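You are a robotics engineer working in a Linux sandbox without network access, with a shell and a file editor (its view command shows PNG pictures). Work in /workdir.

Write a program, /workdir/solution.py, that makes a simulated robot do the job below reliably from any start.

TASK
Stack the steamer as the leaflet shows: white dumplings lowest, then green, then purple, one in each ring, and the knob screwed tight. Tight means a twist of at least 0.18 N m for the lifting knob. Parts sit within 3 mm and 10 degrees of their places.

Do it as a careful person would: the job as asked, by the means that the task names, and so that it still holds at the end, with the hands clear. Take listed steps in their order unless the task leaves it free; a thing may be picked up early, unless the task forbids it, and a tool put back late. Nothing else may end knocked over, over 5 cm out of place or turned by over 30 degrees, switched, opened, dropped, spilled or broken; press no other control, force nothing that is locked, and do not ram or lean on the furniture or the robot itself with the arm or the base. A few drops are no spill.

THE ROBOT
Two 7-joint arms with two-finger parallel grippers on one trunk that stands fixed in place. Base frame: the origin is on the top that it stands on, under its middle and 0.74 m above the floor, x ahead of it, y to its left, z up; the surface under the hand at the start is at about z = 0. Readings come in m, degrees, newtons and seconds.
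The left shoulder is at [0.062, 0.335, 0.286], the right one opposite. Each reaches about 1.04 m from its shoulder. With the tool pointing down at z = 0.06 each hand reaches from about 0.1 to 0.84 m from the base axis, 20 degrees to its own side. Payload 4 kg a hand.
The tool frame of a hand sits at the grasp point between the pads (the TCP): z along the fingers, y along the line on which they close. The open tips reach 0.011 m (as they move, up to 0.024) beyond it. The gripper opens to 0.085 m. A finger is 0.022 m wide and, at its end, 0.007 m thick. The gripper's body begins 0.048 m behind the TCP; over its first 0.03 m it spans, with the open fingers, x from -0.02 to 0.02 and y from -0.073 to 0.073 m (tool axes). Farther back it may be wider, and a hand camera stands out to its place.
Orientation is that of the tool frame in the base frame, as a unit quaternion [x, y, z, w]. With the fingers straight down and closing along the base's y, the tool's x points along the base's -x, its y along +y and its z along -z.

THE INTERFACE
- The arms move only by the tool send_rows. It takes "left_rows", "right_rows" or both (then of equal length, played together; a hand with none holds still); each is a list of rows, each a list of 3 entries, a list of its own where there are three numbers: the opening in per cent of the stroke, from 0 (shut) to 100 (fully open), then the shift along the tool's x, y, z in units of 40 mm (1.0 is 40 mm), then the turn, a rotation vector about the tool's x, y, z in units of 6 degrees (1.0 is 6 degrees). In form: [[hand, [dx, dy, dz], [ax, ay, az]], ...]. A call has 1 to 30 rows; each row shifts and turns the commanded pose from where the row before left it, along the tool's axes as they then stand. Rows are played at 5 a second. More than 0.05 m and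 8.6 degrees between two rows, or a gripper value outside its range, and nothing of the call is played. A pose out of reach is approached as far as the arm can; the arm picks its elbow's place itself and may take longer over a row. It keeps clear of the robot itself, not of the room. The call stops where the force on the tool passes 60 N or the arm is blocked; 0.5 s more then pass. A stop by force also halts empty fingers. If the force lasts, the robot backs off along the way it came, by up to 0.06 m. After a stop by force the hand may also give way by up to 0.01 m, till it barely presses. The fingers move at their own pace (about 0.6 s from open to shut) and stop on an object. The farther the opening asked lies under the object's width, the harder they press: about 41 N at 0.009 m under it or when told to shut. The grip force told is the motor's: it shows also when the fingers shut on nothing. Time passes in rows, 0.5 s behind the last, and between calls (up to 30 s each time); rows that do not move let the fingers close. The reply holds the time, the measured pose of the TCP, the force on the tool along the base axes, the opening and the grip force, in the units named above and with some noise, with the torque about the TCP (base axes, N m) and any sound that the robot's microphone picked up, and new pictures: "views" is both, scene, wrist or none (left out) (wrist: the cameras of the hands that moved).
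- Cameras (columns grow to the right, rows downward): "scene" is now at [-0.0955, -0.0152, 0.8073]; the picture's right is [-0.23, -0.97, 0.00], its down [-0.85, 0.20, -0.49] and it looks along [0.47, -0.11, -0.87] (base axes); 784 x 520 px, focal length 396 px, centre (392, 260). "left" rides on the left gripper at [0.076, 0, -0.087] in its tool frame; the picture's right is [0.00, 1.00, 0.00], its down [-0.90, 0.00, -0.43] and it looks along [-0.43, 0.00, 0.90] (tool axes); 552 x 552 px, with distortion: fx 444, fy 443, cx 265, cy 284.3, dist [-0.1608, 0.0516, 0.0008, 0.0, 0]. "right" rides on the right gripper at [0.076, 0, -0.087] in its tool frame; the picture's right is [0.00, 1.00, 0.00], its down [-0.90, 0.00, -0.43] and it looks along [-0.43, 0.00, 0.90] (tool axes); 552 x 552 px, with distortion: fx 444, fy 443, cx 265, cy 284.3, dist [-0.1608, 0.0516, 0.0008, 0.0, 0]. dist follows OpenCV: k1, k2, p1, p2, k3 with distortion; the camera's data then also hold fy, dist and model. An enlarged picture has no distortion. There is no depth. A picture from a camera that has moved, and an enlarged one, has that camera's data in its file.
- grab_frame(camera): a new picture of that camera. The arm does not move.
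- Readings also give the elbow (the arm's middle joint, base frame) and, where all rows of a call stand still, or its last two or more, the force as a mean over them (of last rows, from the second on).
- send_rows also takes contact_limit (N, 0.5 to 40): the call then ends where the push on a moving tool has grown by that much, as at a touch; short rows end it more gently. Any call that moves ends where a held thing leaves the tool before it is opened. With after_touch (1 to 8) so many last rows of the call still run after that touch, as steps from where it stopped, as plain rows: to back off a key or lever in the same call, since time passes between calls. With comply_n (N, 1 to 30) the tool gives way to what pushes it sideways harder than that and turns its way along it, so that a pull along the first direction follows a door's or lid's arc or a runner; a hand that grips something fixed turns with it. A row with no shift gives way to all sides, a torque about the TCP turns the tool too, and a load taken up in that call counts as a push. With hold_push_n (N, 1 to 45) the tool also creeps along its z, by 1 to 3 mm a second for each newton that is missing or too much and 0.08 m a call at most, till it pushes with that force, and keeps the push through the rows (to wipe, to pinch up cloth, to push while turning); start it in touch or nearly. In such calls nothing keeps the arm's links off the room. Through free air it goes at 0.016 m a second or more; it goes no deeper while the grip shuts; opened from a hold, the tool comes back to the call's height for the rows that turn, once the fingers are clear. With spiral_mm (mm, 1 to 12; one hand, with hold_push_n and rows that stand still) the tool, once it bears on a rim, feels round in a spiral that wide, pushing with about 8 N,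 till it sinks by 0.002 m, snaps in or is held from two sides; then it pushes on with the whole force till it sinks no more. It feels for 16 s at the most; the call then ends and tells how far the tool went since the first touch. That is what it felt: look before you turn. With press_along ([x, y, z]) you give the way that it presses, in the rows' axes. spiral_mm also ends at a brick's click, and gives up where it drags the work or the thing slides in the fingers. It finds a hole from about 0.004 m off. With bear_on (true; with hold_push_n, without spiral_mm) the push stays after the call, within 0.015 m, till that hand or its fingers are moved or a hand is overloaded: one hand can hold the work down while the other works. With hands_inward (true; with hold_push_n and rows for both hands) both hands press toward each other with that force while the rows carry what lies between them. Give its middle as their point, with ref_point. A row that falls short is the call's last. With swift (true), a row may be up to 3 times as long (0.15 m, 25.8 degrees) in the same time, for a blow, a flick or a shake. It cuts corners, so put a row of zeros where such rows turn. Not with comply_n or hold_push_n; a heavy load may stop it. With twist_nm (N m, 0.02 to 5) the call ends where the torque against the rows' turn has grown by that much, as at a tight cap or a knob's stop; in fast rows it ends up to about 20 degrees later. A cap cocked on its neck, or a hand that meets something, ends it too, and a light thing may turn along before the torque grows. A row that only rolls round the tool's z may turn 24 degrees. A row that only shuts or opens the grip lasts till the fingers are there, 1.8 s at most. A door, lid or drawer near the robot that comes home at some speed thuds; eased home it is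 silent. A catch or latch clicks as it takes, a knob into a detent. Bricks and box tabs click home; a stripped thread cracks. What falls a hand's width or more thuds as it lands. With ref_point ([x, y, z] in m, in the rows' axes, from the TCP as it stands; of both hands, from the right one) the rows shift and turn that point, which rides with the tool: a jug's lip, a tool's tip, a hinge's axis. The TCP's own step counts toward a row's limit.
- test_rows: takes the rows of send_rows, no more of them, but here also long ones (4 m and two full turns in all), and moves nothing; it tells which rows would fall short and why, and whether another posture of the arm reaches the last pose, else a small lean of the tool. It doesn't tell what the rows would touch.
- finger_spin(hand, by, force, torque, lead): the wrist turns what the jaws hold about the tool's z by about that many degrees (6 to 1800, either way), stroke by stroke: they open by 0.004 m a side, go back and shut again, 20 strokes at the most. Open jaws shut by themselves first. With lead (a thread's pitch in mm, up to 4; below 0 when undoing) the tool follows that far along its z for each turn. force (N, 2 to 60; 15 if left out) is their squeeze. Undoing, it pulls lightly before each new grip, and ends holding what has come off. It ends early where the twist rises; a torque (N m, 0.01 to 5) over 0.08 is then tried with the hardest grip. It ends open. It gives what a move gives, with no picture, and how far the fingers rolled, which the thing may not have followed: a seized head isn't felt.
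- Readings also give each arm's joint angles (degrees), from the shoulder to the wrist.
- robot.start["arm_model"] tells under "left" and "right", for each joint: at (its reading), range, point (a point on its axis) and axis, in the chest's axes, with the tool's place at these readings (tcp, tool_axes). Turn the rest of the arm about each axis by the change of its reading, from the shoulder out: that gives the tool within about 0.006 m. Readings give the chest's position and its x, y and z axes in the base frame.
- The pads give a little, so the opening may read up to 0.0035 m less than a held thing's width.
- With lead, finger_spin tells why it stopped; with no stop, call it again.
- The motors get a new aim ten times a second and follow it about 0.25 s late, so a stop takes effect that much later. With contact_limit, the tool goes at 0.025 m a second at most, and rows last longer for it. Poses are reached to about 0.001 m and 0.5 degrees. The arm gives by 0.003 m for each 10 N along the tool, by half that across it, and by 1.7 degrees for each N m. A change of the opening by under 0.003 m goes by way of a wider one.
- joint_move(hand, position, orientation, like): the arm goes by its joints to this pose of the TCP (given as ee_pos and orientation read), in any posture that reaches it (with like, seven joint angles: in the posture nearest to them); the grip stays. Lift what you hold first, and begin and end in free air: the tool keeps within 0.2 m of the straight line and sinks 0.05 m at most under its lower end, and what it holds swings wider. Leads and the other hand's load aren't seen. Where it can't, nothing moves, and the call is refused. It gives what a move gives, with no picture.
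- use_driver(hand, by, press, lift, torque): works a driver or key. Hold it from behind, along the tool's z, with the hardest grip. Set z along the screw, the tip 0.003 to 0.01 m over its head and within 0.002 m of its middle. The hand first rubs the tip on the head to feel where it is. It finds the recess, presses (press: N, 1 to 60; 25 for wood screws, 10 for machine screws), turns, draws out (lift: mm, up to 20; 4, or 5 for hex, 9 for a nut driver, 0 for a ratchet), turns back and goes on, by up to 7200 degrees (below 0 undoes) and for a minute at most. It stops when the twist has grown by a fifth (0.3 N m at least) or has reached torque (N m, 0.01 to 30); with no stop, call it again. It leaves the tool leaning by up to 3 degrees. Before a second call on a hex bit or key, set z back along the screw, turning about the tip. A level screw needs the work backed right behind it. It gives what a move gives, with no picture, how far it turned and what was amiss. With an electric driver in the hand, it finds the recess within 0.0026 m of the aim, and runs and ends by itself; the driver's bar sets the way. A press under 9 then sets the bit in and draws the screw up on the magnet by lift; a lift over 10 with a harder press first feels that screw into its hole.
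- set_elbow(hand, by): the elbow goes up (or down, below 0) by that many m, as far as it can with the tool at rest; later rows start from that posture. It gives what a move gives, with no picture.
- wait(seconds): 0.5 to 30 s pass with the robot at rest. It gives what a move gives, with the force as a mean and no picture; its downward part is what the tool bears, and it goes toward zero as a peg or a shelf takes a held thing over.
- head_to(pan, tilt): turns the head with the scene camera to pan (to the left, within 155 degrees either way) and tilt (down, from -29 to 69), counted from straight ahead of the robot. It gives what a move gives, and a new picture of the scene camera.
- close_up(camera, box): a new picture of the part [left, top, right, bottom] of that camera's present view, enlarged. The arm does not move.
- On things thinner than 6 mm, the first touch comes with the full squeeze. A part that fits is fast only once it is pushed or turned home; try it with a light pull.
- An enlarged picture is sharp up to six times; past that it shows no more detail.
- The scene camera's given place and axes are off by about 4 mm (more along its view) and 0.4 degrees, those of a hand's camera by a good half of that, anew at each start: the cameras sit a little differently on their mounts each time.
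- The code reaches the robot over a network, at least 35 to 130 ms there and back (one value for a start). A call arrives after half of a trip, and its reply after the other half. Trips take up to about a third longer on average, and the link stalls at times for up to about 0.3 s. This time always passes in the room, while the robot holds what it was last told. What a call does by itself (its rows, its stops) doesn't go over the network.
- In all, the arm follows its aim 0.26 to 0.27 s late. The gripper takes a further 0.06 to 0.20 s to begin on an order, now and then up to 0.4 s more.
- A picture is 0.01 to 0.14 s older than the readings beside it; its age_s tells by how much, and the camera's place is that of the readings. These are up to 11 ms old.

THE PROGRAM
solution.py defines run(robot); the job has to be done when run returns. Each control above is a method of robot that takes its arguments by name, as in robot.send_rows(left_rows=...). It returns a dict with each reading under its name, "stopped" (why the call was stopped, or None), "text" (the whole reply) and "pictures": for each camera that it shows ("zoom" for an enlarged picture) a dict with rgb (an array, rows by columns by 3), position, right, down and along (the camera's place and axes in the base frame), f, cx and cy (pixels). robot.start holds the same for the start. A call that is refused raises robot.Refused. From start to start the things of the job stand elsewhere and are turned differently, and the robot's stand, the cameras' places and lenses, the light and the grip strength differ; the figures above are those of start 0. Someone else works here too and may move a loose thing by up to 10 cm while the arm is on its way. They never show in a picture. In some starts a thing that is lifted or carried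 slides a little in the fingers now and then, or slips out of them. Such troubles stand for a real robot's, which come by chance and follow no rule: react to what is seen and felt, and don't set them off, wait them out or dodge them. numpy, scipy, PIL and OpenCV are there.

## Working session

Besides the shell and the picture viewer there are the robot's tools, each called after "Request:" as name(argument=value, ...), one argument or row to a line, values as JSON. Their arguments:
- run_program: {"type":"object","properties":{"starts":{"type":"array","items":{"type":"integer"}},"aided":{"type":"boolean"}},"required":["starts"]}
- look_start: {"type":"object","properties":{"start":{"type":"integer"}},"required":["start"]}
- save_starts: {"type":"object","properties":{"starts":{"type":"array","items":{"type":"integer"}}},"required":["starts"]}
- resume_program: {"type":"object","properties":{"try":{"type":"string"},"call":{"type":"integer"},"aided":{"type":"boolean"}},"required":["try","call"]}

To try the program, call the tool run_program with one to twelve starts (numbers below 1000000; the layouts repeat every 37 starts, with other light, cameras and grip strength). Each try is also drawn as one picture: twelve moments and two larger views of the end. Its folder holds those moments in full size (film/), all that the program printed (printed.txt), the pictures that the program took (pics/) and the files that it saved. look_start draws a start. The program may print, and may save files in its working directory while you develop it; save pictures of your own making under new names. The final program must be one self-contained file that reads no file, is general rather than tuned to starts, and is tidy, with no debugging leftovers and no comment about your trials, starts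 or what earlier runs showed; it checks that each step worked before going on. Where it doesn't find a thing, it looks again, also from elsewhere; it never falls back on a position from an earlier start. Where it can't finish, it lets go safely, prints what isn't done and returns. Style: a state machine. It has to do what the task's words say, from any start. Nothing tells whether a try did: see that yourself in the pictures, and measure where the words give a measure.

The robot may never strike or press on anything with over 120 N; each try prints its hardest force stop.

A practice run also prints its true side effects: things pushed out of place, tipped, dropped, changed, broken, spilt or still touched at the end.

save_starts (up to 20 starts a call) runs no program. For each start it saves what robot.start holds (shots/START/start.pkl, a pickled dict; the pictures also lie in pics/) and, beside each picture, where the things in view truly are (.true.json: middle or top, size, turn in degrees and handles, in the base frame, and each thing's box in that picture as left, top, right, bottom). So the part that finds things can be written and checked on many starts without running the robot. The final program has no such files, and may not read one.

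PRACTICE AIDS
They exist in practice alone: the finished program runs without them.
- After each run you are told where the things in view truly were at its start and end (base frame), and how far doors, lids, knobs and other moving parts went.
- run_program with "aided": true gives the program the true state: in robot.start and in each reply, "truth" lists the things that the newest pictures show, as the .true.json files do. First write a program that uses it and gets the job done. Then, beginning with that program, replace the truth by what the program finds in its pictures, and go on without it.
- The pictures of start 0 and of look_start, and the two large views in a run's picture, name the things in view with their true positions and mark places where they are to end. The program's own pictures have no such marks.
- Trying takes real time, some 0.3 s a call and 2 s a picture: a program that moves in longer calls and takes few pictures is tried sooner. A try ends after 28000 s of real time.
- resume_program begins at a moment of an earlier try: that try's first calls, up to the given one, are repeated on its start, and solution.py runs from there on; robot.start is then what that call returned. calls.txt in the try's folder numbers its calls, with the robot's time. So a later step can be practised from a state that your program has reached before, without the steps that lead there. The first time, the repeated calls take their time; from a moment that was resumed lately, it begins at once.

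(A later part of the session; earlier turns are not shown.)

```bash
cd /workdir; cat src/2_view.py src/3_room.py
```

```text
# ---------------------------------------------------------------- the cameras

def band(value, low, high, soft):
    """1 well inside the bounds, 0 well outside, and a ramp of width `soft` across each."""
    return np.clip(np.minimum(value - low, high - value) / soft + 0.5, 0, 1)


def lookup(image, pixels, outside=0.0):
    """The image's values at these (..., 2) pixel places."""
    flat = pixels.reshape(-1, 2).astype(np.float32)
    padded = np.resize(flat, (-(-len(flat) // 1024), 1024, 2))
    values = cv2.remap(image, padded, None, cv2.INTER_LINEAR, borderValue=outside)
    return values.reshape(-1, *image.shape[2:])[:len(flat)].reshape(*pixels.shape[:-1], *image.shape[2:])


class View:
    """A picture with its camera.

    `mount` corrects the camera's place (a shift and a rotation vector in its own axes),
    `tint` is the tone that the table's wood has in this camera.  `robot` (spheres as x, y, z,
    radius) and `blinds` (convex bodies, each as points) hide what lies behind them.
    """

    def __init__(self, picture, mount=np.zeros(6), tint=np.zeros(3), robot=(), blinds=()):
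        self.picture = picture
        self.size = np.array(picture["rgb"].shape[1::-1])
        axes = np.column_stack([picture["right"], picture["down"], picture["along"]])
        self.position = np.asarray(picture["position"], float) + axes @ mount[:3]
        self.axes = axes @ Rotation.from_rotvec(mount[3:]).as_matrix()
        self.focal = np.array([picture["f"], picture.get("fy", picture["f"])])
        self.centre = np.array([picture["cx"], picture["cy"]])
        self.lens = np.asarray(picture.get("dist", np.zeros(5)), float)
        self.tint = tint
        self.robot = robot
        self.blinds = blinds
        self.maps = {}

    def project(self, points):
        """The pixels of these points; far outside the picture for those it cannot show."""
        local = (points - self.position) @ self.axes
        depth = np.maximum(local[..., 2], 1e-6)
        x, y = np.clip(local[..., 0] / depth, -3, 3), np.clip(local[..., 1] / depth, -3, 3)
        if self.lens.any():
            k1, k2, p1, p2, k3 = self.lens
            r2 = np.minimum(x * x + y * y, 1.5)
            scale = 1 + r2 * (k1 + r2 * (k2 + r2 * k3))
            x, y = (x * scale + 2 * p1 * x * y + p2 * (r2 + 2 * x * x),
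                    y * scale + p1 * (r2 + 2 * y * y) + 2 * p2 * x * y)
        return np.stack([x, y], -1) * self.focal + self.centre

    def on_plane(self, pixels, point, normal=UP):
        """Where the rays through these pixels meet a plane."""
        flat = ((pixels - self.centre) / self.focal).reshape(-1, 1, 2)
        ideal = cv2.undistortPointsIter(flat, np.eye(3), self.lens, None, None, (3, 20, 1e-8))
        rays = np.column_stack([ideal[:, 0], np.ones(len(flat))]) @ self.axes.T
        return self.position + rays * ((point - self.position) @ normal / (rays @ normal))[:, None]

    def scale_at(self, point):
        """Pixels for each metre at that point."""
        return self.focal[0] / max((point - self.position) @ self.axes[:, 2], 0.02)

    def sample(self, image, points):
        return lookup(image, self.project(points))

    @cached_property
    def smooth(self):
        return cv2.GaussianBlur(self.picture["rgb"].astype(np.float32), (0, 0), 0.7)

    @cached_property
    def tone(self):
        """Logarithms of red to green, of blue to green and of the brightness, less the tint."""
        red, green, blue = cv2.split(self.smooth + 4)
        tone = np.log(np.dstack([red / green, blue / green, (red + green + blue) / 3]))
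        return (tone - self.tint).astype(np.float32)

    @cached_property
    def clear(self):
        """1 where neither the robot nor a blind hides the room."""
        mask = np.ones(self.size[::-1], np.float32)
        for *centre, radius in self.robot:
            radius += 0.0015 + 0.15 * radius
            offset = centre - self.position
            distance = np.linalg.norm(offset)
            if offset @ self.axes[:, 2] < 0.25 * distance or distance < 1.3 * radius:
                continue
            across = np.linalg.svd(offset[None])[2][1:]
            rim = heading(np.arange(0, 360, 22.5))[:, :2] @ across
            rim *= radius / np.sqrt(1 - (radius / distance) ** 2)
            cv2.fillConvexPoly(mask, cv2.convexHull(self.project(centre + rim).astype(np.int32)), 0)
        for points in self.blinds:
            offsets = points - self.position
            points = points[offsets @ self.axes[:, 2] > 0.4 * np.linalg.norm(offsets, axis=1)]
            if len(points) > 3:
                cv2.fillConvexPoly(mask, cv2.convexHull(self.project(points).astype(np.int32)), 0)
        return mask

    def likeness(self, colour):
        """How well each pixel fits a colour, from 0 to 1."""
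        if colour not in self.maps:
            self.maps[colour] = likeness(self.tone, colour).astype(np.float32)
        return self.maps[colour]

    def relief(self, colour):
        """A map that falls by about 1 or more across the edge of a part of that colour."""
        if (colour, "relief") not in self.maps:
            self.maps[colour, "relief"] = relief(self.tone, colour).astype(np.float32)
        return self.maps[colour, "relief"]


def likeness(tone, colour):
    red, blue, light = np.moveaxis(tone, -1, 0)
    far = 9.0
    if colour == "wood":
        return band(red, -0.07, 0.14, 0.02) * band(blue, -0.22, 0.11, 0.02) * band(light, -0.6, far, 0.1)
    if colour == "green":
        return band(red, -far, -0.2, 0.15) * band(blue, -far, -0.17, 0.2)
    if colour == "purple":
        return band(red, 0.07, 0.5, 0.12) * band(blue, 0.4, far, 0.2)
    if colour == "red":
        return band(red, 0.42, far, 0.3) * band(light, -1.9, far, 0.2)
    if colour == "blue":
        return band(red, -far, -0.29, 0.06) * band(blue, 0.3, far, 0.06)
    if colour == "white":
        return band(red, -0.27, -0.04, 0.05) * band(blue, 0.04, 0.33, 0.06) * band(light, -0.55, far, 0.2)
    grey = band(red, -0.29, -0.04, 0.05) * band(blue, 0.11, 0.42, 0.06)
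    if colour == "steel":
        return grey * band(light, -0.5, far, 0.1)
    if colour == "slate":
        return np.maximum(grey * band(light, -far, -0.3, 0.1), band(light, -far, -1.0, 0.1))
    dark = band(light, -far, -0.85, 0.3) * band(red, -0.45, 0.25, 0.1)
    return np.maximum(dark, grey * band(light, -far, -0.5, 0.2))


def relief(tone, colour):
    red, blue, light = np.moveaxis(tone, -1, 0)
    if colour == "white":
        return -np.sqrt(((red + 0.12) / 0.09) ** 2 + ((blue - 0.15) / 0.09) ** 2 + (np.minimum(light + 0.2, 0) / 0.35) ** 2)
    if colour == "black":
        return likeness(tone, colour) - light / 0.8
    if colour == "steel":
        return likeness(tone, colour)
    return {"green": -red - blue, "purple": red + blue, "red": red}[colour] / 0.6


def level_grid(centre, half_size, step):
    """Points of a level square grid; rows run along x and columns along y."""
    ticks = np.arange(-half_size, half_size + step / 2, step)
    x, y = np.meshgrid(ticks, ticks, indexing="ij")
    return centre + np.stack([x, y, np.zeros_like(x)], -1)


def wood_tint(view, points):
    """The tone of the table top: the commonest of the warm tones at these places."""
    tones = view.sample(view.tone, points)[view.sample(view.clear, points) > 0.99]
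    warmth = tones[:, 0] - tones[:, 1]
    tint = np.median(tones[warmth >= np.percentile(warmth, 80)], 0)
    for _ in range(5):
        gaps = np.linalg.norm(tones[:, :2] - tint[:2], axis=1)
        tint = np.median(tones[gaps <= max(0.12, gaps.min())], 0)
    return view.tint + tint


def peaks(score, spacing, least):
    """The local maxima of a map that reach `least`, highest first, as (row, column)."""
    score = score.copy()
    found = []
    while score.max() >= least and len(found) < 40:
        row, column = np.unravel_index(np.argmax(score), score.shape)
        found.append((row, column))
        cv2.circle(score, (int(column), int(row)), int(spacing), -1, -1)
    return found


def disc_score(like, valid, inner, outer):
    """How much more a disc fits a colour than the band round it, over the valid cells."""
    reach = int(np.ceil(outer[1]))
    radius = np.hypot(*np.mgrid[-reach:reach + 1, -reach:reach + 1])
    means = []
    for kernel in (radius <= inner, (radius >= outer[0]) & (radius <= outer[1])):
        kernel = (kernel / kernel.sum()).astype(np.float32)
        means.append(cv2.filter2D(like * valid, -1, kernel)
                     / np.maximum(cv2.filter2D(valid, -1, kernel), 0.4))
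    return means[0] - means[1]


# -- round parts, by their outlines

def outline(view, kind, base, axis=UP, count=72):
    """Points on a part's outline as this camera sees it, and their outward normals in the picture."""
    across = np.linalg.svd(np.asarray(axis)[None])[2][1:]
    circle = heading(np.arange(0, 360, 7.5))[:, :2] @ across
    points = np.vstack([base + MM * (r * circle + h * axis) for r, h in kind.outline])
    pixels = view.project(points)
    hull = cv2.convexHull(pixels.astype(np.float32), returnPoints=False)[:, 0]
    hull = np.append(hull, hull[0])
    way = np.append(0, np.cumsum(np.linalg.norm(np.diff(pixels[hull], axis=0), axis=1)))
    stops = np.linspace(0, way[-1], count, endpoint=False)
    rim = np.column_stack([np.interp(stops, way, points[hull, k]) for k in range(3)])
    pixels = view.project(rim)
    along = np.roll(pixels, -1, 0) - np.roll(pixels, 1, 0)
    normals = along[:, ::-1] * [1, -1] / (np.linalg.norm(along, axis=1)[:, None] + 1e-9)
    return rim, normals * np.sign(np.sum(normals * (pixels - pixels.mean(0))))


def edge_fit(view, colour, rim, normals, shifts, reach):
    """For each shift of an outline: the share of it that lies on an edge of that colour, and the
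    share that is in view."""
    pixels = view.project(rim + shifts[:, None])
    inside, outside = pixels - reach * normals, pixels + reach * normals
    seen = lookup(view.clear, outside)
    edge = np.tanh(1.5 * np.maximum(lookup(view.relief(colour), inside) - lookup(view.relief(colour), outside), 0))
    in_view = seen.mean(1)
    return (edge * seen).mean(1) / np.maximum(in_view, 0.35), in_view


def fit_outline(view, kind, base, axis=UP, span=0.008, ways=np.eye(3)[:2]):
    """Slide a part along two directions till its outline fits the picture.

    Returns its base, the share of the outline that fits and the share that is in view.
    """
    scale = view.scale_at(base)
    while True:
        rim, normals = outline(view, kind, base, axis)
        shifts = level_grid(np.zeros(3), span, span / 6).reshape(-1, 3)[:, :2] @ ways
        reach = max(1.6, span / 6 * scale)
        score, in_view = edge_fit(view, kind.colour, rim, normals, shifts, reach)
        near_best = np.maximum(score - 0.97 * score.max(), 0) + 1e-12
        if span * scale < 3:
            best = np.argmax(score)
            return base + near_best @ shifts / near_best.sum(), score[best], in_view[best]
        base = base + shifts[np.argmax(score)]
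        span /= 3


def colour_shares(view, kind, base, axis=UP):
    """The shares of a part's visible face, and of a band round it, that have its colour."""
    rim, normals = outline(view, kind, base, axis, 36)
    pixels, scale = view.project(rim), view.scale_at(base)
    face = np.vstack([pixels.mean(0) + share * (pixels - pixels.mean(0)) for share in (0.3, 0.55, 0.8)])
    around = np.vstack([pixels + normals * (1.5 + gap * scale) for gap in (0.002, 0.005)])
    return [(lookup(view.likeness(kind.colour), where) * lookup(view.clear, where)).sum()
            / max(lookup(view.clear, where).sum(), 20) for where in (face, around)]


def find_small(view, bench, kind, centre, half_size):
    """The upright parts of a small kind in a square of the table, as (quality, base), best first."""
    step = 0.002
    grid = level_grid(np.array([*centre[:2], 0.015]), half_size, step)
    pixels = view.project(grid)
    like, valid = lookup(view.likeness(kind.colour), pixels), lookup(view.clear, pixels)
    cells = kind.radius / step
    score = disc_score(like, valid, 0.85 * cells, (cells + 4, cells + 8))
    score *= bench.room.on_table(grid)
    found = []
    for cell in peaks(score, 1.6 * cells, 0.3):
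        base = np.array([*grid[cell][:2], bench.floor(grid[cell])])
        base, fit, in_view = fit_outline(view, kind, base, span=0.009)
        face, around = colour_shares(view, kind, base)
        # Dark edges and the robot's own fingers can pass for half a sleeve.
        least_in_view, most_around = (0.8, 0.3) if kind is SLEEVE else (0.45, 0.35)
        if (fit > 0.5 and in_view > least_in_view and face > 0.65 and around < most_around
                and all(apart(base, other) > 1.6 * kind.radius for _, other in found)):
            found.append((fit * (face - around) * min(in_view + 0.2, 1), base))
    return sorted(found, key=lambda entry: -entry[0])


# -- plates, by their steam holes

def find_dots(view, centre, half_size):
    """The pixels of the small dark dots on a level steel face round `centre`."""
    step = 0.0004
    grid = level_grid(centre, half_size, step)
    pixels = view.project(grid)
    grey = lookup(view.smooth.mean(2), pixels)
    kernel = cv2.getStructuringElement(cv2.MORPH_ELLIPSE, (13, 13))
    around = cv2.morphologyEx(grey, cv2.MORPH_CLOSE, kernel)
    depth = (around - grey) / (around + 10)
    mask = (depth > np.maximum(0.55 * cv2.dilate(depth, kernel), 0.12)) & (around > 45)
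    count, _, stats, middles = cv2.connectedComponentsWithStats(mask.astype(np.uint8))
    width, height, area = stats[1:, 2:].T
    round_dot = ((area >= 10) & (np.maximum(width, height) <= 12)
                 & (np.maximum(width, height) <= 1.8 * np.minimum(width, height))
                 & (area > 0.55 * width * height))
    middles = middles[1:][round_dot]
    if not len(middles):
        return np.zeros((0, 2))
    return view.project(lookup(grid.astype(np.float32), middles).astype(float))


def plate_axes(yaw, lean):
    """A plate's axes for its yaw and a small lean (a level rotation vector in radians)."""
    return Rotation.from_rotvec([*lean, 0]).as_matrix() @ about_z(yaw)


@dataclass
class PlateFit:
    at: np.ndarray
    yaw: float
    axes: np.ndarray
    dots: np.ndarray        # the matched dots, in the plate's own axes
    pixels: np.ndarray

    @property
    def lean(self):
        return np.degrees(np.arccos(min(self.axes[2, 2], 1)))


def match_dots(view, pixels, at, axes, within):
    """Pairs of a plate's dots and the pixels that lie on them."""
    local = (view.on_plane(pixels, at + PLATE_SKIN * axes[:, 2], axes[:, 2]) - at) @ axes
    gaps = apart(local[:, None], PLATE_DOTS[None])
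    paired = gaps.min(1) < within
    return PLATE_DOTS[gaps.argmin(1)[paired]], pixels[paired]


def vote_plate(view, pixels, near, span, lean):
    """The base and yaw of a plate with this lean that explain the most dots."""
    axes = plate_axes(0, lean)
    local = ((view.on_plane(pixels, near + PLATE_SKIN * axes[:, 2], axes[:, 2]) - near) @ axes)[:, :2]
    cell = 0.001
    cells = 2 * int(span / cell) + 1
    best = (0, near, 0.0)
    for yaw in np.arange(0, 90, 1.5):
        middles = (local[:, None] - (PLATE_DOTS @ about_z(yaw).T)[None, :, :2]).reshape(-1, 2)
        index = np.round(middles / cell).astype(int) + cells // 2
        index = index[((index >= 0) & (index < cells)).all(1)]
        votes = np.bincount(index @ [cells, 1], minlength=cells * cells).reshape(cells, cells)
        votes = cv2.GaussianBlur(votes.astype(np.float32), (3, 3), 0.9)
        if votes.max() > best[0]:
            middle = (np.array(np.unravel_index(np.argmax(votes), votes.shape)) - cells // 2) * cell
            best = (votes.max(), near + axes[:, :2] @ middle, yaw)
    return best


def find_plate(view, near, span, free=False, leans=((0.0, 0.0),), least=22):
    """Find a plate whose base is within `span` of `near`.

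    It is taken as level and at that height unless `free`.  `leans` are the leans to start from.
    """
    pixels = find_dots(view, near + PLATE_SKIN * UP, span + PLATE.radius)
    if len(pixels) < least:
        return None
    (_, at, yaw), lean = max(((vote_plate(view, pixels, near, span, lean), lean) for lean in leans),
                             key=lambda entry: entry[0][0])
    values = np.array([*at, np.radians(yaw), *lean])
    loose = [0, 1, 2, 3, 4, 5] if free else [0, 1, 3]

    def pose(some):
        values[loose] = some
        return values[:3].copy(), plate_axes(np.degrees(values[3]), values[4:])

    def misses(some):
        at, axes = pose(some)
        return (view.project(at + dots @ axes.T) - seen).ravel()

    for within in (0.0018, 0.0015, 0.001):
        dots, seen = match_dots(view, pixels, *pose(values[loose]), within)
        if len(dots) < least:
            return None
        pose(least_squares(misses, values[loose], loss="soft_l1", x_scale=0.01).x)
    at, axes = pose(values[loose])
    return PlateFit(at, np.degrees(values[3]), axes, dots, seen)


def calibrate_mount(sightings, height):
    """A hand camera's mount from several (view, PlateFit) of one plate that lies level at that height.

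    Returns the mount and the worst miss, counted in the arm's usual errors.
    """
    def misses(mount):
        places, turns = [], []
        for view, fit in sightings:
            mounted = View(view.picture, mount)
            turn = mounted.axes @ view.axes.T
            axes = turn @ fit.axes
            places.append(mounted.position + turn @ (fit.at - view.position))
            turns.append([*axes[:2, 2], np.radians(wrap(bearing(axes[:, 0]) - sightings[0][1].yaw, 90))])
        places = places - np.append(np.mean(places, 0)[:2], height)
        turns = turns - np.mean(turns, 0) * UP
        return np.concatenate([places.ravel() / 0.0004, turns.ravel() / 0.0026, mount[:3] / 0.0025, mount[3:] / 0.004])

    result = least_squares(misses, np.zeros(6), x_scale=0.001)
    return result.x, np.abs(result.fun[:-6]).max()


def align_mount(sightings):
    """The scene camera's mount from (picture, pixel, true place) of a few things."""
    def misses(mount):
        gaps = [View(picture, mount).on_plane(pixel, place)[0, :2] - place[:2]
                for picture, pixel, place in sightings]
        return np.concatenate([np.ravel(gaps) / 0.0007, mount[:3] / 0.008, mount[3:] / 0.008])

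    return least_squares(misses, np.zeros(6), x_scale=0.001).x


# -- the rod, by its square section seen from above

def fit_rod(view, near):
    """The rod's middle and the yaw of its faces, and how clearly they show."""
    side = np.linspace(-0.42, 0.42, 12) * ROD_SIDE
    light = view.tone[..., 2].copy()
    centre, yaw, span, turn = np.array([*near[:2], ROD_SHOULDER]), 45.0, 0.003, 45.0
    for _ in range(3):
        shifts = level_grid(np.zeros(3), span, span / 8).reshape(-1, 1, 3)
        reach = max(span / 8, 0.00015)
        options = []
        for angle in yaw + np.linspace(-turn, turn, 19):
            normals = np.repeat(heading(angle + np.arange(0, 360, 90)), len(side), 0)
            rim = centre + normals * ROD_SIDE / 2 + np.cross(UP, normals) * np.tile(side, 4)[:, None]
            step = (view.sample(light, rim + shifts + reach * normals)
                    - view.sample(light, rim + shifts - reach * normals))
            score = (np.abs(step) / (np.abs(step) + 0.3)).mean(1)
            options.append((score.max(), angle, centre + shifts[np.argmax(score), 0]))
        score, yaw, centre = max(options, key=lambda entry: entry[0])
        span, turn = span / 4, turn / 5
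    return centre * [1, 1, 0], yaw, score


# ---------------------------------------------------------------- the room

@dataclass
class Box:
    centre: np.ndarray
    half: np.ndarray
    axes: np.ndarray = field(default_factory=lambda: np.eye(3))

    def local(self, points):
        return (points - self.centre) @ self.axes

    def face(self):
        """Points all over the side that faces the box's -x."""
        ticks = np.linspace(-1, 1, 30)
        face = np.stack(np.meshgrid([-1], ticks, ticks), -1).reshape(-1, 3)
        return self.centre + face * self.half @ self.axes.T

    def distance(self, points):
        beyond = np.abs(self.local(points)) - self.half
        return np.linalg.norm(np.maximum(beyond, 0), axis=-1) + np.minimum(beyond.max(-1), 0)


def box_between(low, high):
    low, high = np.array(low), np.array(high)
    return Box((low + high) / 2, (high - low) / 2)


@dataclass
class Room:
    """The table's edges, and the leaflet and trays on it."""

    back: float
    left: float
    right: float
    leaflet: Box
    trays: list

    def floor(self, point):
        """The height of the surface under a place."""
        on_tray = any((np.abs(tray.local(point)[:2]) < tray.half[:2]).all() for tray in self.trays)
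        return TRAY_FLOOR if on_tray else 0.0

    def on_table(self, points):
        x, y = points[..., 0], points[..., 1]
        return (x > -0.04) & (x < self.back - 0.015) & (y > self.right + 0.015) & (y < self.left - 0.005)

    def furniture(self):
        """The walls, the counter on the left with what stands on it, and the leaflet."""
        foot = self.leaflet.centre - self.leaflet.half[2] * self.leaflet.axes[:, 2]
        ahead = heading(bearing(self.leaflet.axes[:, 0]))
        prop = Box(foot + 0.15 * ahead + 0.05 * UP, np.array([0.08, LEAFLET_WIDTH / 2, 0.05]),
                   about_z(bearing(ahead)))
        return [box_between((self.back, -2, -1), (2, 2, 2)),
                box_between((-2, -2, -1), (2, self.right, 2)),
                box_between((0.12, self.left, -1), (2, 2, 0.19)),
                box_between((0.25, self.left + 0.09, -1), (2, 2, 2)),
                self.leaflet, prop]

    def rims(self):
        boxes = []
        for tray, along, side in product(self.trays, (0, 1), (-1, 1)):
            half = tray.half.copy()
            half[along] = 0.003
            boxes.append(Box(tray.centre + side * (tray.half[along] - 0.003) * tray.axes[:, along],
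                             half, tray.axes))
        return boxes


def fit_tray(views, tray):
    """The tray with each of its sides moved to where the wood begins in these views."""
    shifts = np.arange(-0.02, 0.0205, 0.001)
    options = []
    for turn in np.arange(-2, 2.1, 0.5):
        axes, score, sides = about_z(turn) @ tray.axes, 0.0, []
        for along, side in product((0, 1), (-1, 1)):
            out = side * axes[:, along]
            line = tray.centre * [1, 1, 0] + tray.half[along] * out
            points = (line + shifts[:, None, None] * out
                      + np.linspace(-0.85, 0.85, 50)[:, None] * tray.half[1 - along] * axes[:, 1 - along])
            steps = -0.5 * np.abs(shifts)
            for view in views:
                edge = points + TRAY_RIM * UP * ((view.position - line) @ out < 0)
                inside, outside = (view.sample(view.likeness("wood"), edge + way * out) for way in (-0.002, 0.002))
                steps = steps + ((outside - inside) * view.sample(view.clear, edge)).mean(1)
            score += steps.max()
            sides.append(side * (tray.half[along] + shifts[np.argmax(steps)]))
        low, high = np.reshape(sides, (2, 2)).T
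        options.append((score, Box(tray.centre + axes[:, :2] @ (low + high) / 2,
                                   np.append((high - low) / 2, tray.half[2]), axes)))
    return max(options, key=lambda option: option[0])[1]


class TableMap:
    """The colours of the table from above, gathered from several views."""

    STEP = 0.003

    def __init__(self, views):
        self.views = views
        self.grid = level_grid(np.array([0.4, 0.0, 0.006]), 0.96, self.STEP)[140:-140]
        self.x, self.y = self.grid[:, 0, 0], self.grid[0, :, 1]
        pixels = [view.project(self.grid) for view in views]
        seen = [lookup(view.clear, where) for view, where in zip(views, pixels)]
        self.valid = (sum(seen) > 0.9).astype(np.float32)
        self.like = {
            colour: self.valid * sum(lookup(view.likeness(colour), where) * weight
                                     for view, where, weight in zip(views, pixels, seen))
            / np.maximum(sum(seen), 0.9)
            for colour in ("wood", "steel", "blue", "slate")}

    def edge(self, wood, valid, ticks):
        """Where the table's colours end, going along the first axis."""
        return ticks[np.argmax(np.cumsum(wood.sum(1) - 0.15 * valid.sum(1)))]

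    def edges(self):
        wood, valid = self.like["wood"] + self.like["blue"], self.valid
        rows = (self.x > 0.0) & (self.x < 0.75)
        left = self.edge(wood[rows].T[self.y > 0], valid[rows].T[self.y > 0], self.y[self.y > 0])
        right = self.edge(*(part[self.y < 0][::-1] for part in (wood[rows].T, valid[rows].T, self.y)))
        columns, rows = (self.y > right) & (self.y < left), self.x > 0.3
        return self.edge(wood[rows][:, columns], valid[rows][:, columns], self.x[rows]), left, right

    def leaflet(self, back, left, right):
        """The leaflet, by the straight foot of a pale sheet of its width."""
        half, depth, front = round(LEAFLET_WIDTH / 2 / self.STEP), 12, 5
        kernel = np.zeros((2 * depth + 1, 2 * half + 25), np.float32)
        kernel[depth:, 12:-12] = 2 / ((depth + 1) * (2 * half + 1))
        kernel[depth - front:depth, 12:-12] = -1 / (front * (2 * half + 1))
        kernel[depth:, :10] = kernel[depth:, -10:] = -0.25 / (10 * (depth + 1))
        pale = self.like["steel"] + 0.5 * (1 - self.valid)
        allowed = np.outer((self.x > 0.3) & (self.x < back - 0.08), (self.y > right) & (self.y < left))
        options = []
        for yaw in np.arange(-12, 13, 1.5):
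            padded = np.pad(kernel, ((20, 20), (5, 5)))
            middle = (padded.shape[1] // 2, padded.shape[0] // 2)
            turned = cv2.warpAffine(padded, cv2.getRotationMatrix2D(middle, yaw, 1), padded.shape[::-1])
            score = cv2.filter2D(pale, -1, turned) * allowed
            options.append((score.max(), yaw, np.unravel_index(np.argmax(score), score.shape)))
        _, yaw, cell = max(options)
        axes = about_z(yaw) @ Rotation.from_euler("y", LEAFLET_LEAN, degrees=True).as_matrix()
        half = np.array([0.003, LEAFLET_WIDTH / 2 + 0.005, LEAFLET_LENGTH / 2])
        return Box(self.grid[cell] * [1, 1, 0] + half[2] * axes[:, 2], half, axes)

    def tray(self, colour, table):
        """The largest patch of that colour on the table as a tray, or None."""
        mask = ((self.like[colour] > 0.5) & table).astype(np.uint8)
        thin = 9 if colour == "slate" else 2
        mask = cv2.morphologyEx(mask, cv2.MORPH_CLOSE, np.ones((3, 3)))
        mask = cv2.morphologyEx(mask, cv2.MORPH_OPEN, cv2.getStructuringElement(cv2.MORPH_ELLIPSE, (thin, thin)))
        count, labels, stats, _ = cv2.connectedComponentsWithStats(mask)
        if count < 2 or stats[1:, 4].max() * self.STEP ** 2 < 0.01:
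            return None
        cells = self.grid[labels == 1 + np.argmax(stats[1:, 4])]
        middle, size, yaw = cv2.minAreaRect(cells[:, :2].astype(np.float32))
        rough = Box(np.array([*middle, TRAY_RIM / 2]), np.array([*size, TRAY_RIM]) / 2, about_z(yaw))
        return fit_tray(self.views, rough)

    def room(self):
        edges = self.edges()
        room = Room(*edges, self.leaflet(*edges), [])
        table = room.on_table(self.grid) & (room.leaflet.distance(self.grid) > 0.008)
        table &= room.furniture()[-1].distance(self.grid) > 0.05
        room.trays = [tray for tray in (self.tray("blue", table), self.tray("slate", table)) if tray]
        return room

    def discs(self, room):
        """The middles of the steel discs: the plates and the stand's foot."""
        cells = PLATE.radius / self.STEP
        score = disc_score(self.like["steel"], self.valid, cells - 1, (cells + 2, cells + 5))
        score *= room.on_table(self.grid)
        return [self.grid[cell] * [1, 1, 0] for cell in peaks(score, 1.5 * cells, 0.4)]
```

```bash
cd /workdir; cat src/4_arm.py src/5_plan.py
```

```text
# ---------------------------------------------------------------- the arms

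STROKE = 0.085
PAD_HALF_WIDTH = 0.011
CAMERA_PLACE = np.array([0.0757, 0.0, -0.0873])
CAMERA_LEAN = 25.5          # at this tilt a hand's camera looks straight down


def tool_axes(poses):
    """The tool's axes, as columns, for (..., 5) poses."""
    ahead, tilt = heading(poses[..., 3]), np.radians(poses[..., 4:5])
    x = np.cos(tilt) * ahead + np.sin(tilt) * UP
    z = np.sin(tilt) * ahead - np.cos(tilt) * UP
    return np.stack([x, np.cross(z, x), z], -1)


def pose_of(position, axes):
    return np.array([*position, bearing(np.cross(UP, axes[:, 1])),
                     np.degrees(np.arctan2(axes[2, 0], -axes[2, 2]))])


def pose_with(point_in_tool, point, azimuth, tilt):
    """The poses at that azimuth and tilt that bring a point of the tool to `point`."""
    azimuth, tilt = np.broadcast_arrays(azimuth, tilt)
    poses = np.zeros((*azimuth.shape, 5))
    poses[..., 3], poses[..., 4] = azimuth, tilt
    poses[..., :3] = point - (tool_axes(poses) @ point_in_tool[..., None])[..., 0]
    return poses


def shifted(poses, shift):
    poses = np.array(poses, float)
    poses[..., :3] += shift
    return poses


def at_height(poses, height):
    poses = np.array(poses, float)
    poses[..., 2] = height
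    return poses


def tip_reach(opening):
    """How far the fingertips stand beyond the TCP at this opening."""
    return 0.0243 - 0.057 + np.sqrt(0.057 ** 2 - (opening / 2 - 0.006) ** 2)


def hand_spheres(opening):
    """The hand as spheres (x, y, z, radius) in the tool's axes; the fingers come first."""
    inner, tip = opening / 2 / MM, tip_reach(opening) / MM
    finger = [(x, inner + 3.5, tip - 3.5, 3.7) for x in (-7.5, 0, 7.5)]
    finger += [(x, inner + 7, tip - back, 7.5) for x in (-4.5, 4.5) for back in (12, 22, 32)]
    links = [(x, y, z, r) for x in (-7, 7) for y, z, r in
             ((inner + 12, tip - 42, 12), (inner + 21, tip - 52, 12), (inner / 2 + 37, -52, 13),
              (inner / 4 + 48, -70, 13), (48, -86, 13), (inner / 2 + 15, -48, 12))]
    links += [(0, 20, -68, 22), (0, 22, -92, 23), (55, 26, -149, 25)]
    middle = [(0, 0, -112, 41), (-40, 0, -93, 16), (-40, 0, -109, 16), (82, 0, -98, 21),
              (55, 0, -116, 16), (55, 0, -149, 24), (0, 0, -150, 45), (0, 0, -195, 46),
              (0, 0, -245, 48), (0, 0, -305, 57)]
    mirrored = [(x, side * y, z, r) for x, y, z, r in finger + links for side in (-1, 1)]
    return np.array(mirrored + middle) * MM


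FINGER_SPHERES = 18


def placed_spheres(spheres, position, axes):
    centres = position[..., None, :] + spheres[:, :3] @ np.swapaxes(axes, -1, -2)
    return np.concatenate([centres, np.broadcast_to(spheres[:, 3:], (*centres.shape[:-1], 1))], -1)


def chain(start, end, radii):
    """Spheres of these radii, evenly spaced between two points."""
    share = np.linspace(0, 1, len(radii))[:, None]
    centres = start[..., None, :] * (1 - share) + end[..., None, :] * share
    return np.concatenate([centres, np.broadcast_to(np.array(radii)[:, None], (*centres.shape[:-1], 1))], -1)


# The trunk: its foot, the bracket on it, the pole and the head.
TRUNK = np.vstack([
    [(0, 0, 0, 0.054), (0, 0, 0.025, 0.054), (0, 0, 0.062, 0.044), (-0.12, 0, 0.82, 0.09)],
    *(chain(np.array([-0.02, y, 0.095]), np.array([0.056, y, 0.095]), [0.016] * 5) for y in (-0.013, 0.013)),
    chain(np.array([-0.01, 0, 0.11]), np.array([-0.16, 0, 0.74]), [0.022] * 24)])


class Arm:
    """The kinematics of one arm, for many postures at once.  Joint angles are in radians."""

    UPPER_SPHERES = 9

    def __init__(self, start, name):
        model = start["arm_model"][name]
        origin, chest = np.array(start["chest position"]), np.array(start["chest axes"])
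        self.name = name
        self.zero, self.limits = np.radians(model["at"]), np.radians(model["range"])
        self.points = origin + np.array(model["point"]) @ chest
        self.axes = np.array(model["axis"]) @ chest
        self.axes /= np.linalg.norm(self.axes, axis=1)[:, None]
        self.cross = np.cross(np.eye(3)[None], self.axes[:, None])
        self.tcp = origin + np.array(model["tcp"]) @ chest
        self.tool = Rotation.from_matrix((np.array(model["tool_axes"]) @ chest).T).as_matrix()
        self.foot = self.points[0] * [1, 1, 0]
        self.pillar = chain(self.foot, self.foot + self.points[1, 2] * UP, [0.05] * 8 + [0.056, 0.06, 0.06])

    def forward(self, joints):
        """The TCP, the tool's axes, and each joint's point and axis."""
        turn, shift = np.broadcast_to(np.eye(3), (len(joints), 3, 3)), np.zeros((len(joints), 3))
        points, axes = [], []
        for point, axis, cross, angle in zip(self.points, self.axes, self.cross, (joints - self.zero).T):
            points.append(turn @ point + shift)
            axes.append(turn @ axis)
            turn = turn @ (np.eye(3) + np.sin(angle)[:, None, None] * cross
                           + (1 - np.cos(angle))[:, None, None] * (cross @ cross))
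            shift = points[-1] - turn @ point
        return turn @ self.tcp + shift, turn @ self.tool, np.stack(points, 1), np.stack(axes, 1)

    def follow(self, joints, poses):
        """The postures (n, m, 7) in which the arm passes through (n, m, 5) poses with the least
        motion of its joints, their joint points, and whether each way is reached throughout."""
        postures, places, reached = [], [], np.ones(len(joints), bool)
        for pose in np.swapaxes(poses, 0, 1):
            goal = tool_axes(pose)
            for rounds_left in (2, 1, 0):
                tcp, tool, points, axes = self.forward(joints)
                turn = np.cross(np.swapaxes(tool, 1, 2), np.swapaxes(goal, 1, 2)).sum(1) / 2
                error = np.hstack([pose[:, :3] - tcp, 0.3 * turn])
                jacobian = np.concatenate([np.cross(axes, tcp[:, None] - points), 0.3 * axes], 2)
                square = np.swapaxes(jacobian, 1, 2) @ jacobian + 2e-5 * np.eye(6)
                step = (jacobian @ np.linalg.solve(square, error[..., None]))[..., 0]
                joints = joints + step / np.maximum(np.abs(step).max(1) / 0.5, 1)[:, None]
            reached &= np.linalg.norm(error, axis=1) < 0.003
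            postures.append(joints)
            places.append(points)
        return np.stack(postures, 1), np.stack(places, 1), reached

    def margin(self, joints):
        """How far the nearest joint is from the end of its range, in degrees."""
        return np.degrees(np.minimum(joints - self.limits[:, 0], self.limits[:, 1] - joints).min(-1))

    def link_spheres(self, points):
        """The upper arm (first) and the forearm as spheres."""
        upper = chain(points[..., 1, :], points[..., 3, :], [0.056] * 8 + [0.064])
        fore = chain(points[..., 3, :], points[..., 5, :], [0.05] * 7)[..., 1:-1, :]
        return np.concatenate([upper, fore], -2)

    def spheres(self, joints, opening):
        """The whole arm in one posture, without its pillar."""
        tcp, tool, points, _ = self.forward(joints[None])
        return np.vstack([placed_spheres(hand_spheres(opening), tcp[0], tool[0]), self.link_spheres(points[0])])

    def rest_posture(self, outward):
        """The arm folded high above its pillar, turned outward by that many degrees."""
        swing = outward * np.sign(self.foot[1]) * np.sign(self.axes[0, 2])
        return np.radians([swing, -20, 0, 96, 0, 104, 0])

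    def ready_posture(self):
        """The arm high and leaning forward, so that reaching out need not spin its shoulder round."""
        return self.rest_posture(-10) + np.radians([0, 32, 0, -18, 0, -14, 0])

    def pose_at(self, joints):
        return pose_of(*(part[0] for part in self.forward(joints[None])[:2]))


# ---------------------------------------------------------------- the planner

TRAVEL_HEIGHT = 0.25        # of the TCP, clear of the rod
OVER_ROD = ROD_TOP + 0.025  # of a carried part's base
AZIMUTHS = np.arange(0.0, 360.0, 15.0)


@dataclass
class Obstacles:
    balls: np.ndarray = ()      # x, y, z, radius
    drums: np.ndarray = ()      # x, y, radius, bottom, top
    boxes: list = ()

    def gap(self, spheres):
        """The least distance from each set of (n, ..., 4) spheres to any obstacle."""
        flat = spheres.reshape(-1, 4).astype(np.float32)
        gap = np.ones(len(flat), np.float32)
        low, high = flat[:, :3].min(0) - 0.12, flat[:, :3].max(0) + 0.12
        x, y, z = np.ascontiguousarray(flat[:, :3].T)
        for *centre, radius in np.asarray(self.balls, np.float32):
            if (centre > low - radius).all() and (centre < high + radius).all():
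                distance = np.sqrt((x - centre[0]) ** 2 + (y - centre[1]) ** 2 + (z - centre[2]) ** 2)
                np.minimum(gap, distance - radius, out=gap)
        for cx, cy, radius, bottom, top in np.asarray(self.drums, np.float32):
            out, over = np.hypot(x - cx, y - cy) - radius, np.maximum(z - top, bottom - z)
            distance = np.hypot(np.maximum(out, 0), np.maximum(over, 0)) + np.minimum(np.maximum(out, over), 0)
            np.minimum(gap, distance, out=gap)
        for box in self.boxes:
            np.minimum(gap, box.distance(flat[:, :3]), out=gap)
        return (gap - flat[:, 3]).reshape(len(spheres), -1).min(1)


def shortfall(gap, least, wanted):
    """What a gap costs: nothing from `wanted` up, 1 at `least`, and no way below that."""
    return np.where(gap < least, np.inf, np.maximum((wanted - gap) / (wanted - least), 0) ** 2)


@dataclass
class Leg:
    """A stretch of a route, for each of n candidates.

    `near` ones are slow and may pass close.  `parts` stands in for the planner's own.
    """

    poses: np.ndarray
    opening: float
    near: bool
    load: np.ndarray = field(default_factory=lambda: np.zeros((0, 4)))
    parts: Obstacles = None


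@dataclass
class Route:
    cost: float
    legs: list              # each leg's poses, as (m, 5)
    joints: np.ndarray      # the posture at its end
    choice: int             # which goal it leads to


def straight(start, end, steps):
    share = np.linspace(0, 1, steps + 1)[1:, None]
    return start[..., None, :] * (1 - share) + end[..., None, :] * share


def swung(start, end, steps, pivot):
    """Like `straight`, but round the upright line through `pivot`."""
    poses = straight(start, end, steps)
    polar = [np.stack([bearing(pose[:, :3] - pivot), apart(pose, pivot)], -1) for pose in (start, end)]
    angle, radius = np.moveaxis(straight(*polar, steps), -1, 0)
    poses[..., :2] = (pivot + radius[..., None] * heading(angle))[..., :2]
    return poses


def route_length(start, poses):
    """The way through (..., m, 5) poses from `start`, in full rows, as it adds up."""
    steps = np.diff(poses, axis=-2, prepend=np.broadcast_to(start, poses[..., :1, :].shape))
    return np.cumsum(np.maximum(np.linalg.norm(steps[..., :3], axis=-1) / 0.04,
                                np.linalg.norm(steps[..., 3:], axis=-1) / 8), -1)


class Planner:
    """Finds clear routes for one arm among things that stand still."""

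    def __init__(self, arm, room, parts, robot):
        self.arm = arm
        self.parts = parts
        self.rims = Obstacles(boxes=room.rims())
        self.fixed = Obstacles(balls=robot, boxes=room.furniture())
        self.pillar = Obstacles(balls=arm.pillar)

    def hand_cost(self, leg, rows):
        poses = leg.poses[rows]
        spheres = placed_spheres(np.vstack([hand_spheres(leg.opening), leg.load]),
                                 poses[..., :3], tool_axes(poses))
        fixed = np.minimum(self.fixed.gap(spheres), self.pillar.gap(spheres))
        parts = (leg.parts or self.parts).gap(spheres)
        if not leg.near:
            return 3 * shortfall(fixed, 0.012, 0.05) + 3 * shortfall(parts, 0.012, 0.035)
        body = spheres[..., FINGER_SPHERES:len(spheres[0, 0]) - len(leg.load), :]
        over_table = (body[..., 2] - body[..., 3]).min((1, 2))
        return (6 * shortfall(fixed, 0.003, 0.035) + 8 * shortfall(parts, 0.0, 0.012)
                + 8 * shortfall(self.rims.gap(spheres[:, -2:]), -0.002, 0.006)
                + shortfall(over_table, 0.012, 0.02))

    def arm_gap(self, points):
        links = self.arm.link_spheres(points)
        moving, fore = links[..., 1:, :], links[..., Arm.UPPER_SPHERES:, :]
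        return np.minimum.reduce([self.fixed.gap(moving), self.parts.gap(moving), self.pillar.gap(fore)])

    def arm_cost(self, poses, points, least):
        upper = self.arm.link_spheres(points)[..., 1:Arm.UPPER_SPHERES, :]
        hand = placed_spheres(hand_spheres(0.06)[FINGER_SPHERES::2], poses[..., :3], tool_axes(poses))
        own = (np.linalg.norm(hand[..., :, None, :3] - upper[..., None, :, :3], axis=-1)
               - hand[..., :, None, 3] - upper[..., None, :, 3]).min((1, 2, 3))
        return 6 * shortfall(self.arm_gap(points), least, 0.05) + 3 * shortfall(own, 0.01, 0.04)

    def routes(self, joints, start, goals, heights, opening, then=lambda goals: [],
               load=np.zeros((0, 4)), extra=0.0, keep=1):
        """The best clear routes from `start` to one of the `goals`, at most one to each goal.

        A route rises to one of `heights` if it starts lower, crosses, comes down on the goal, and
        goes on by the legs that `then` makes from the goals.  `extra` is each goal's own cost.
        """
        tail = then(goals)
        everyone = np.arange(len(goals))
        own_cost = extra + sum((self.hand_cost(leg, everyone) for leg in tail), np.zeros(len(goals)))
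        choice, turn, height, curved = (np.array(column) for column in zip(*product(
            everyone, (-360, 0, 360), heights, (False, True))))
        ends = goals[choice]
        ends[:, 3] = start[3] + wrap(ends[:, 3] - start[3]) + turn
        usable = np.isfinite(own_cost[choice]) & (np.abs(ends[:, 3] - start[3]) < 340)
        choice, ends, height, curved = choice[usable], ends[usable], height[usable], curved[usable]
        if not len(choice):
            return []

        starts = np.tile(start, (len(ends), 1))
        up, over = (at_height(poses, np.maximum(height, poses[:, 2])) for poses in (starts, ends))
        crossing = np.where(curved[:, None, None], swung(up, over, 18, self.arm.foot), straight(up, over, 18))
        head = [Leg(straight(starts, up, 4), opening, True), Leg(crossing, opening, False, load),
                Leg(straight(over, ends, 4), opening, True)]
        legs = head + then(ends)
        poses = np.concatenate([leg.poses for leg in legs], 1)

        postures, points, reached = self.arm.follow(np.tile(joints, (len(ends), 1)), poses)
        least = min(6, self.arm.margin(joints) - 1)
        cost = (own_cost[choice] + 0.03 * route_length(start, poses)[:, -1] + np.where(reached, 0, np.inf)
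                + 4 * shortfall(self.arm.margin(postures).min(1), least, 22))

        # A hand or arm that is already too close to something must still be able to leave.
        least = min(0.012, self.arm_gap(self.arm.forward(joints[None])[2])[0] - 0.003)
        stuck = np.isinf(self.hand_cost(Leg(start[None, None], opening, True), [0])[0])
        found, order = {}, np.argsort(cost)
        order = order[np.isfinite(cost[order])]
        for first in range(0, len(order), 12):
            rows = order[first:first + 12]
            if len(found) >= keep and sorted(r.cost for r in found.values())[keep - 1] < cost[rows[0]] + 0.3:
                break
            total = cost[rows] + self.arm_cost(poses[rows], points[rows], least)
            total += sum(self.hand_cost(leg, rows) for leg in head[int(stuck):])
            for row, value in zip(rows, total):
                if value < (found[choice[row]].cost if choice[row] in found else np.inf):
                    found[choice[row]] = Route(value, [leg.poses[row] for leg in legs],
                                               postures[row, -1], choice[row])
        return sorted(found.values(), key=lambda route: route.cost)[:keep]


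@dataclass
class Hold:
    """How a part lies in a hand: its base in the tool's axes, the tilt of the hand at which it is
    upright, and how far the hand's azimuth is ahead of its yaw."""

    kind: Kind
    base: np.ndarray
    tilt: float
    turn: float = 0.0

    def poses(self, place, azimuth):
        """The hand's poses that stand the part on `place`."""
        return pose_with(self.base, place, azimuth, self.tilt)

    def place(self, pose):
        return pose[:3] + tool_axes(pose) @ self.base

    def load(self):
        up = tool_axes(np.array([0, 0, 0, 0, self.tilt])).T
        if self.kind is not PLATE:
            return np.array([[*(self.base + 0.014 * up @ UP), 0.018]])
        rim = (0.064 * heading(np.arange(0, 360, 20)) + 0.008 * UP) @ up.T
        return np.column_stack([self.base + rim, np.full(len(rim), 0.009)])


def usual_hold(kind, tilt, turn=0.0):
    """The hold with the pads' low corner just over the part's base and its middle well between them."""
    side = 1 if tilt <= 0 else -1
    corner = np.array([side * PAD_HALF_WIDTH, 0, tip_reach(kind.width)])
    past_middle = side * PAD_HALF_WIDTH * (1 - abs(tilt) / 50) + (0.003 if kind is PLATE else 0)
    axes = tool_axes(np.array([0, 0, 0, 0, tilt]))
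    return Hold(kind, corner - np.array([past_middle, 0, kind.foot]) @ axes, tilt, turn)


def hover_over(grips):
    """Where the hand looks at a part before it goes down to these grip poses."""
    return shifted(grips, 0.045 * UP - 0.05 * tool_axes(grips)[..., 2])


def descent(kind, hovers):
    """The legs from the hover poses down to the grip, and the shutting of the fingers."""
    grips = shifted(hovers, 0.05 * tool_axes(hovers)[..., 2] - 0.045 * UP)
    above = shifted(grips, 0.03 * UP)
    return [Leg(straight(hovers, above, 2), kind.gap, True), Leg(straight(above, grips, 3), kind.gap, True),
            Leg(grips[:, None], kind.width, True)]


def withdrawal(poses):
    """Where the hand goes after letting go: up, or back from the rod if it leans towards it."""
    back = np.where(poses[..., 4:5] > 30, 0.06, 0.0)
    return shifted(poses, (0.065 - back / 2) * UP - back * heading(poses[..., 3]))


def looking_at(point, azimuth, tilt, distance):
    """The poses from which a hand's camera has `point` in the middle of its picture."""
    return pose_with(sight_line(distance)[-1, :3], point, azimuth, tilt)


def sight_line(distance):
    """Small spheres along a hand camera's line of sight, in the tool's axes."""
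    along = np.array([-np.sin(np.radians(CAMERA_LEAN)), 0, np.cos(np.radians(CAMERA_LEAN))])
    return chain(CAMERA_PLACE + 0.1 * along, CAMERA_PLACE + distance * along, [0.012] * 12)
```

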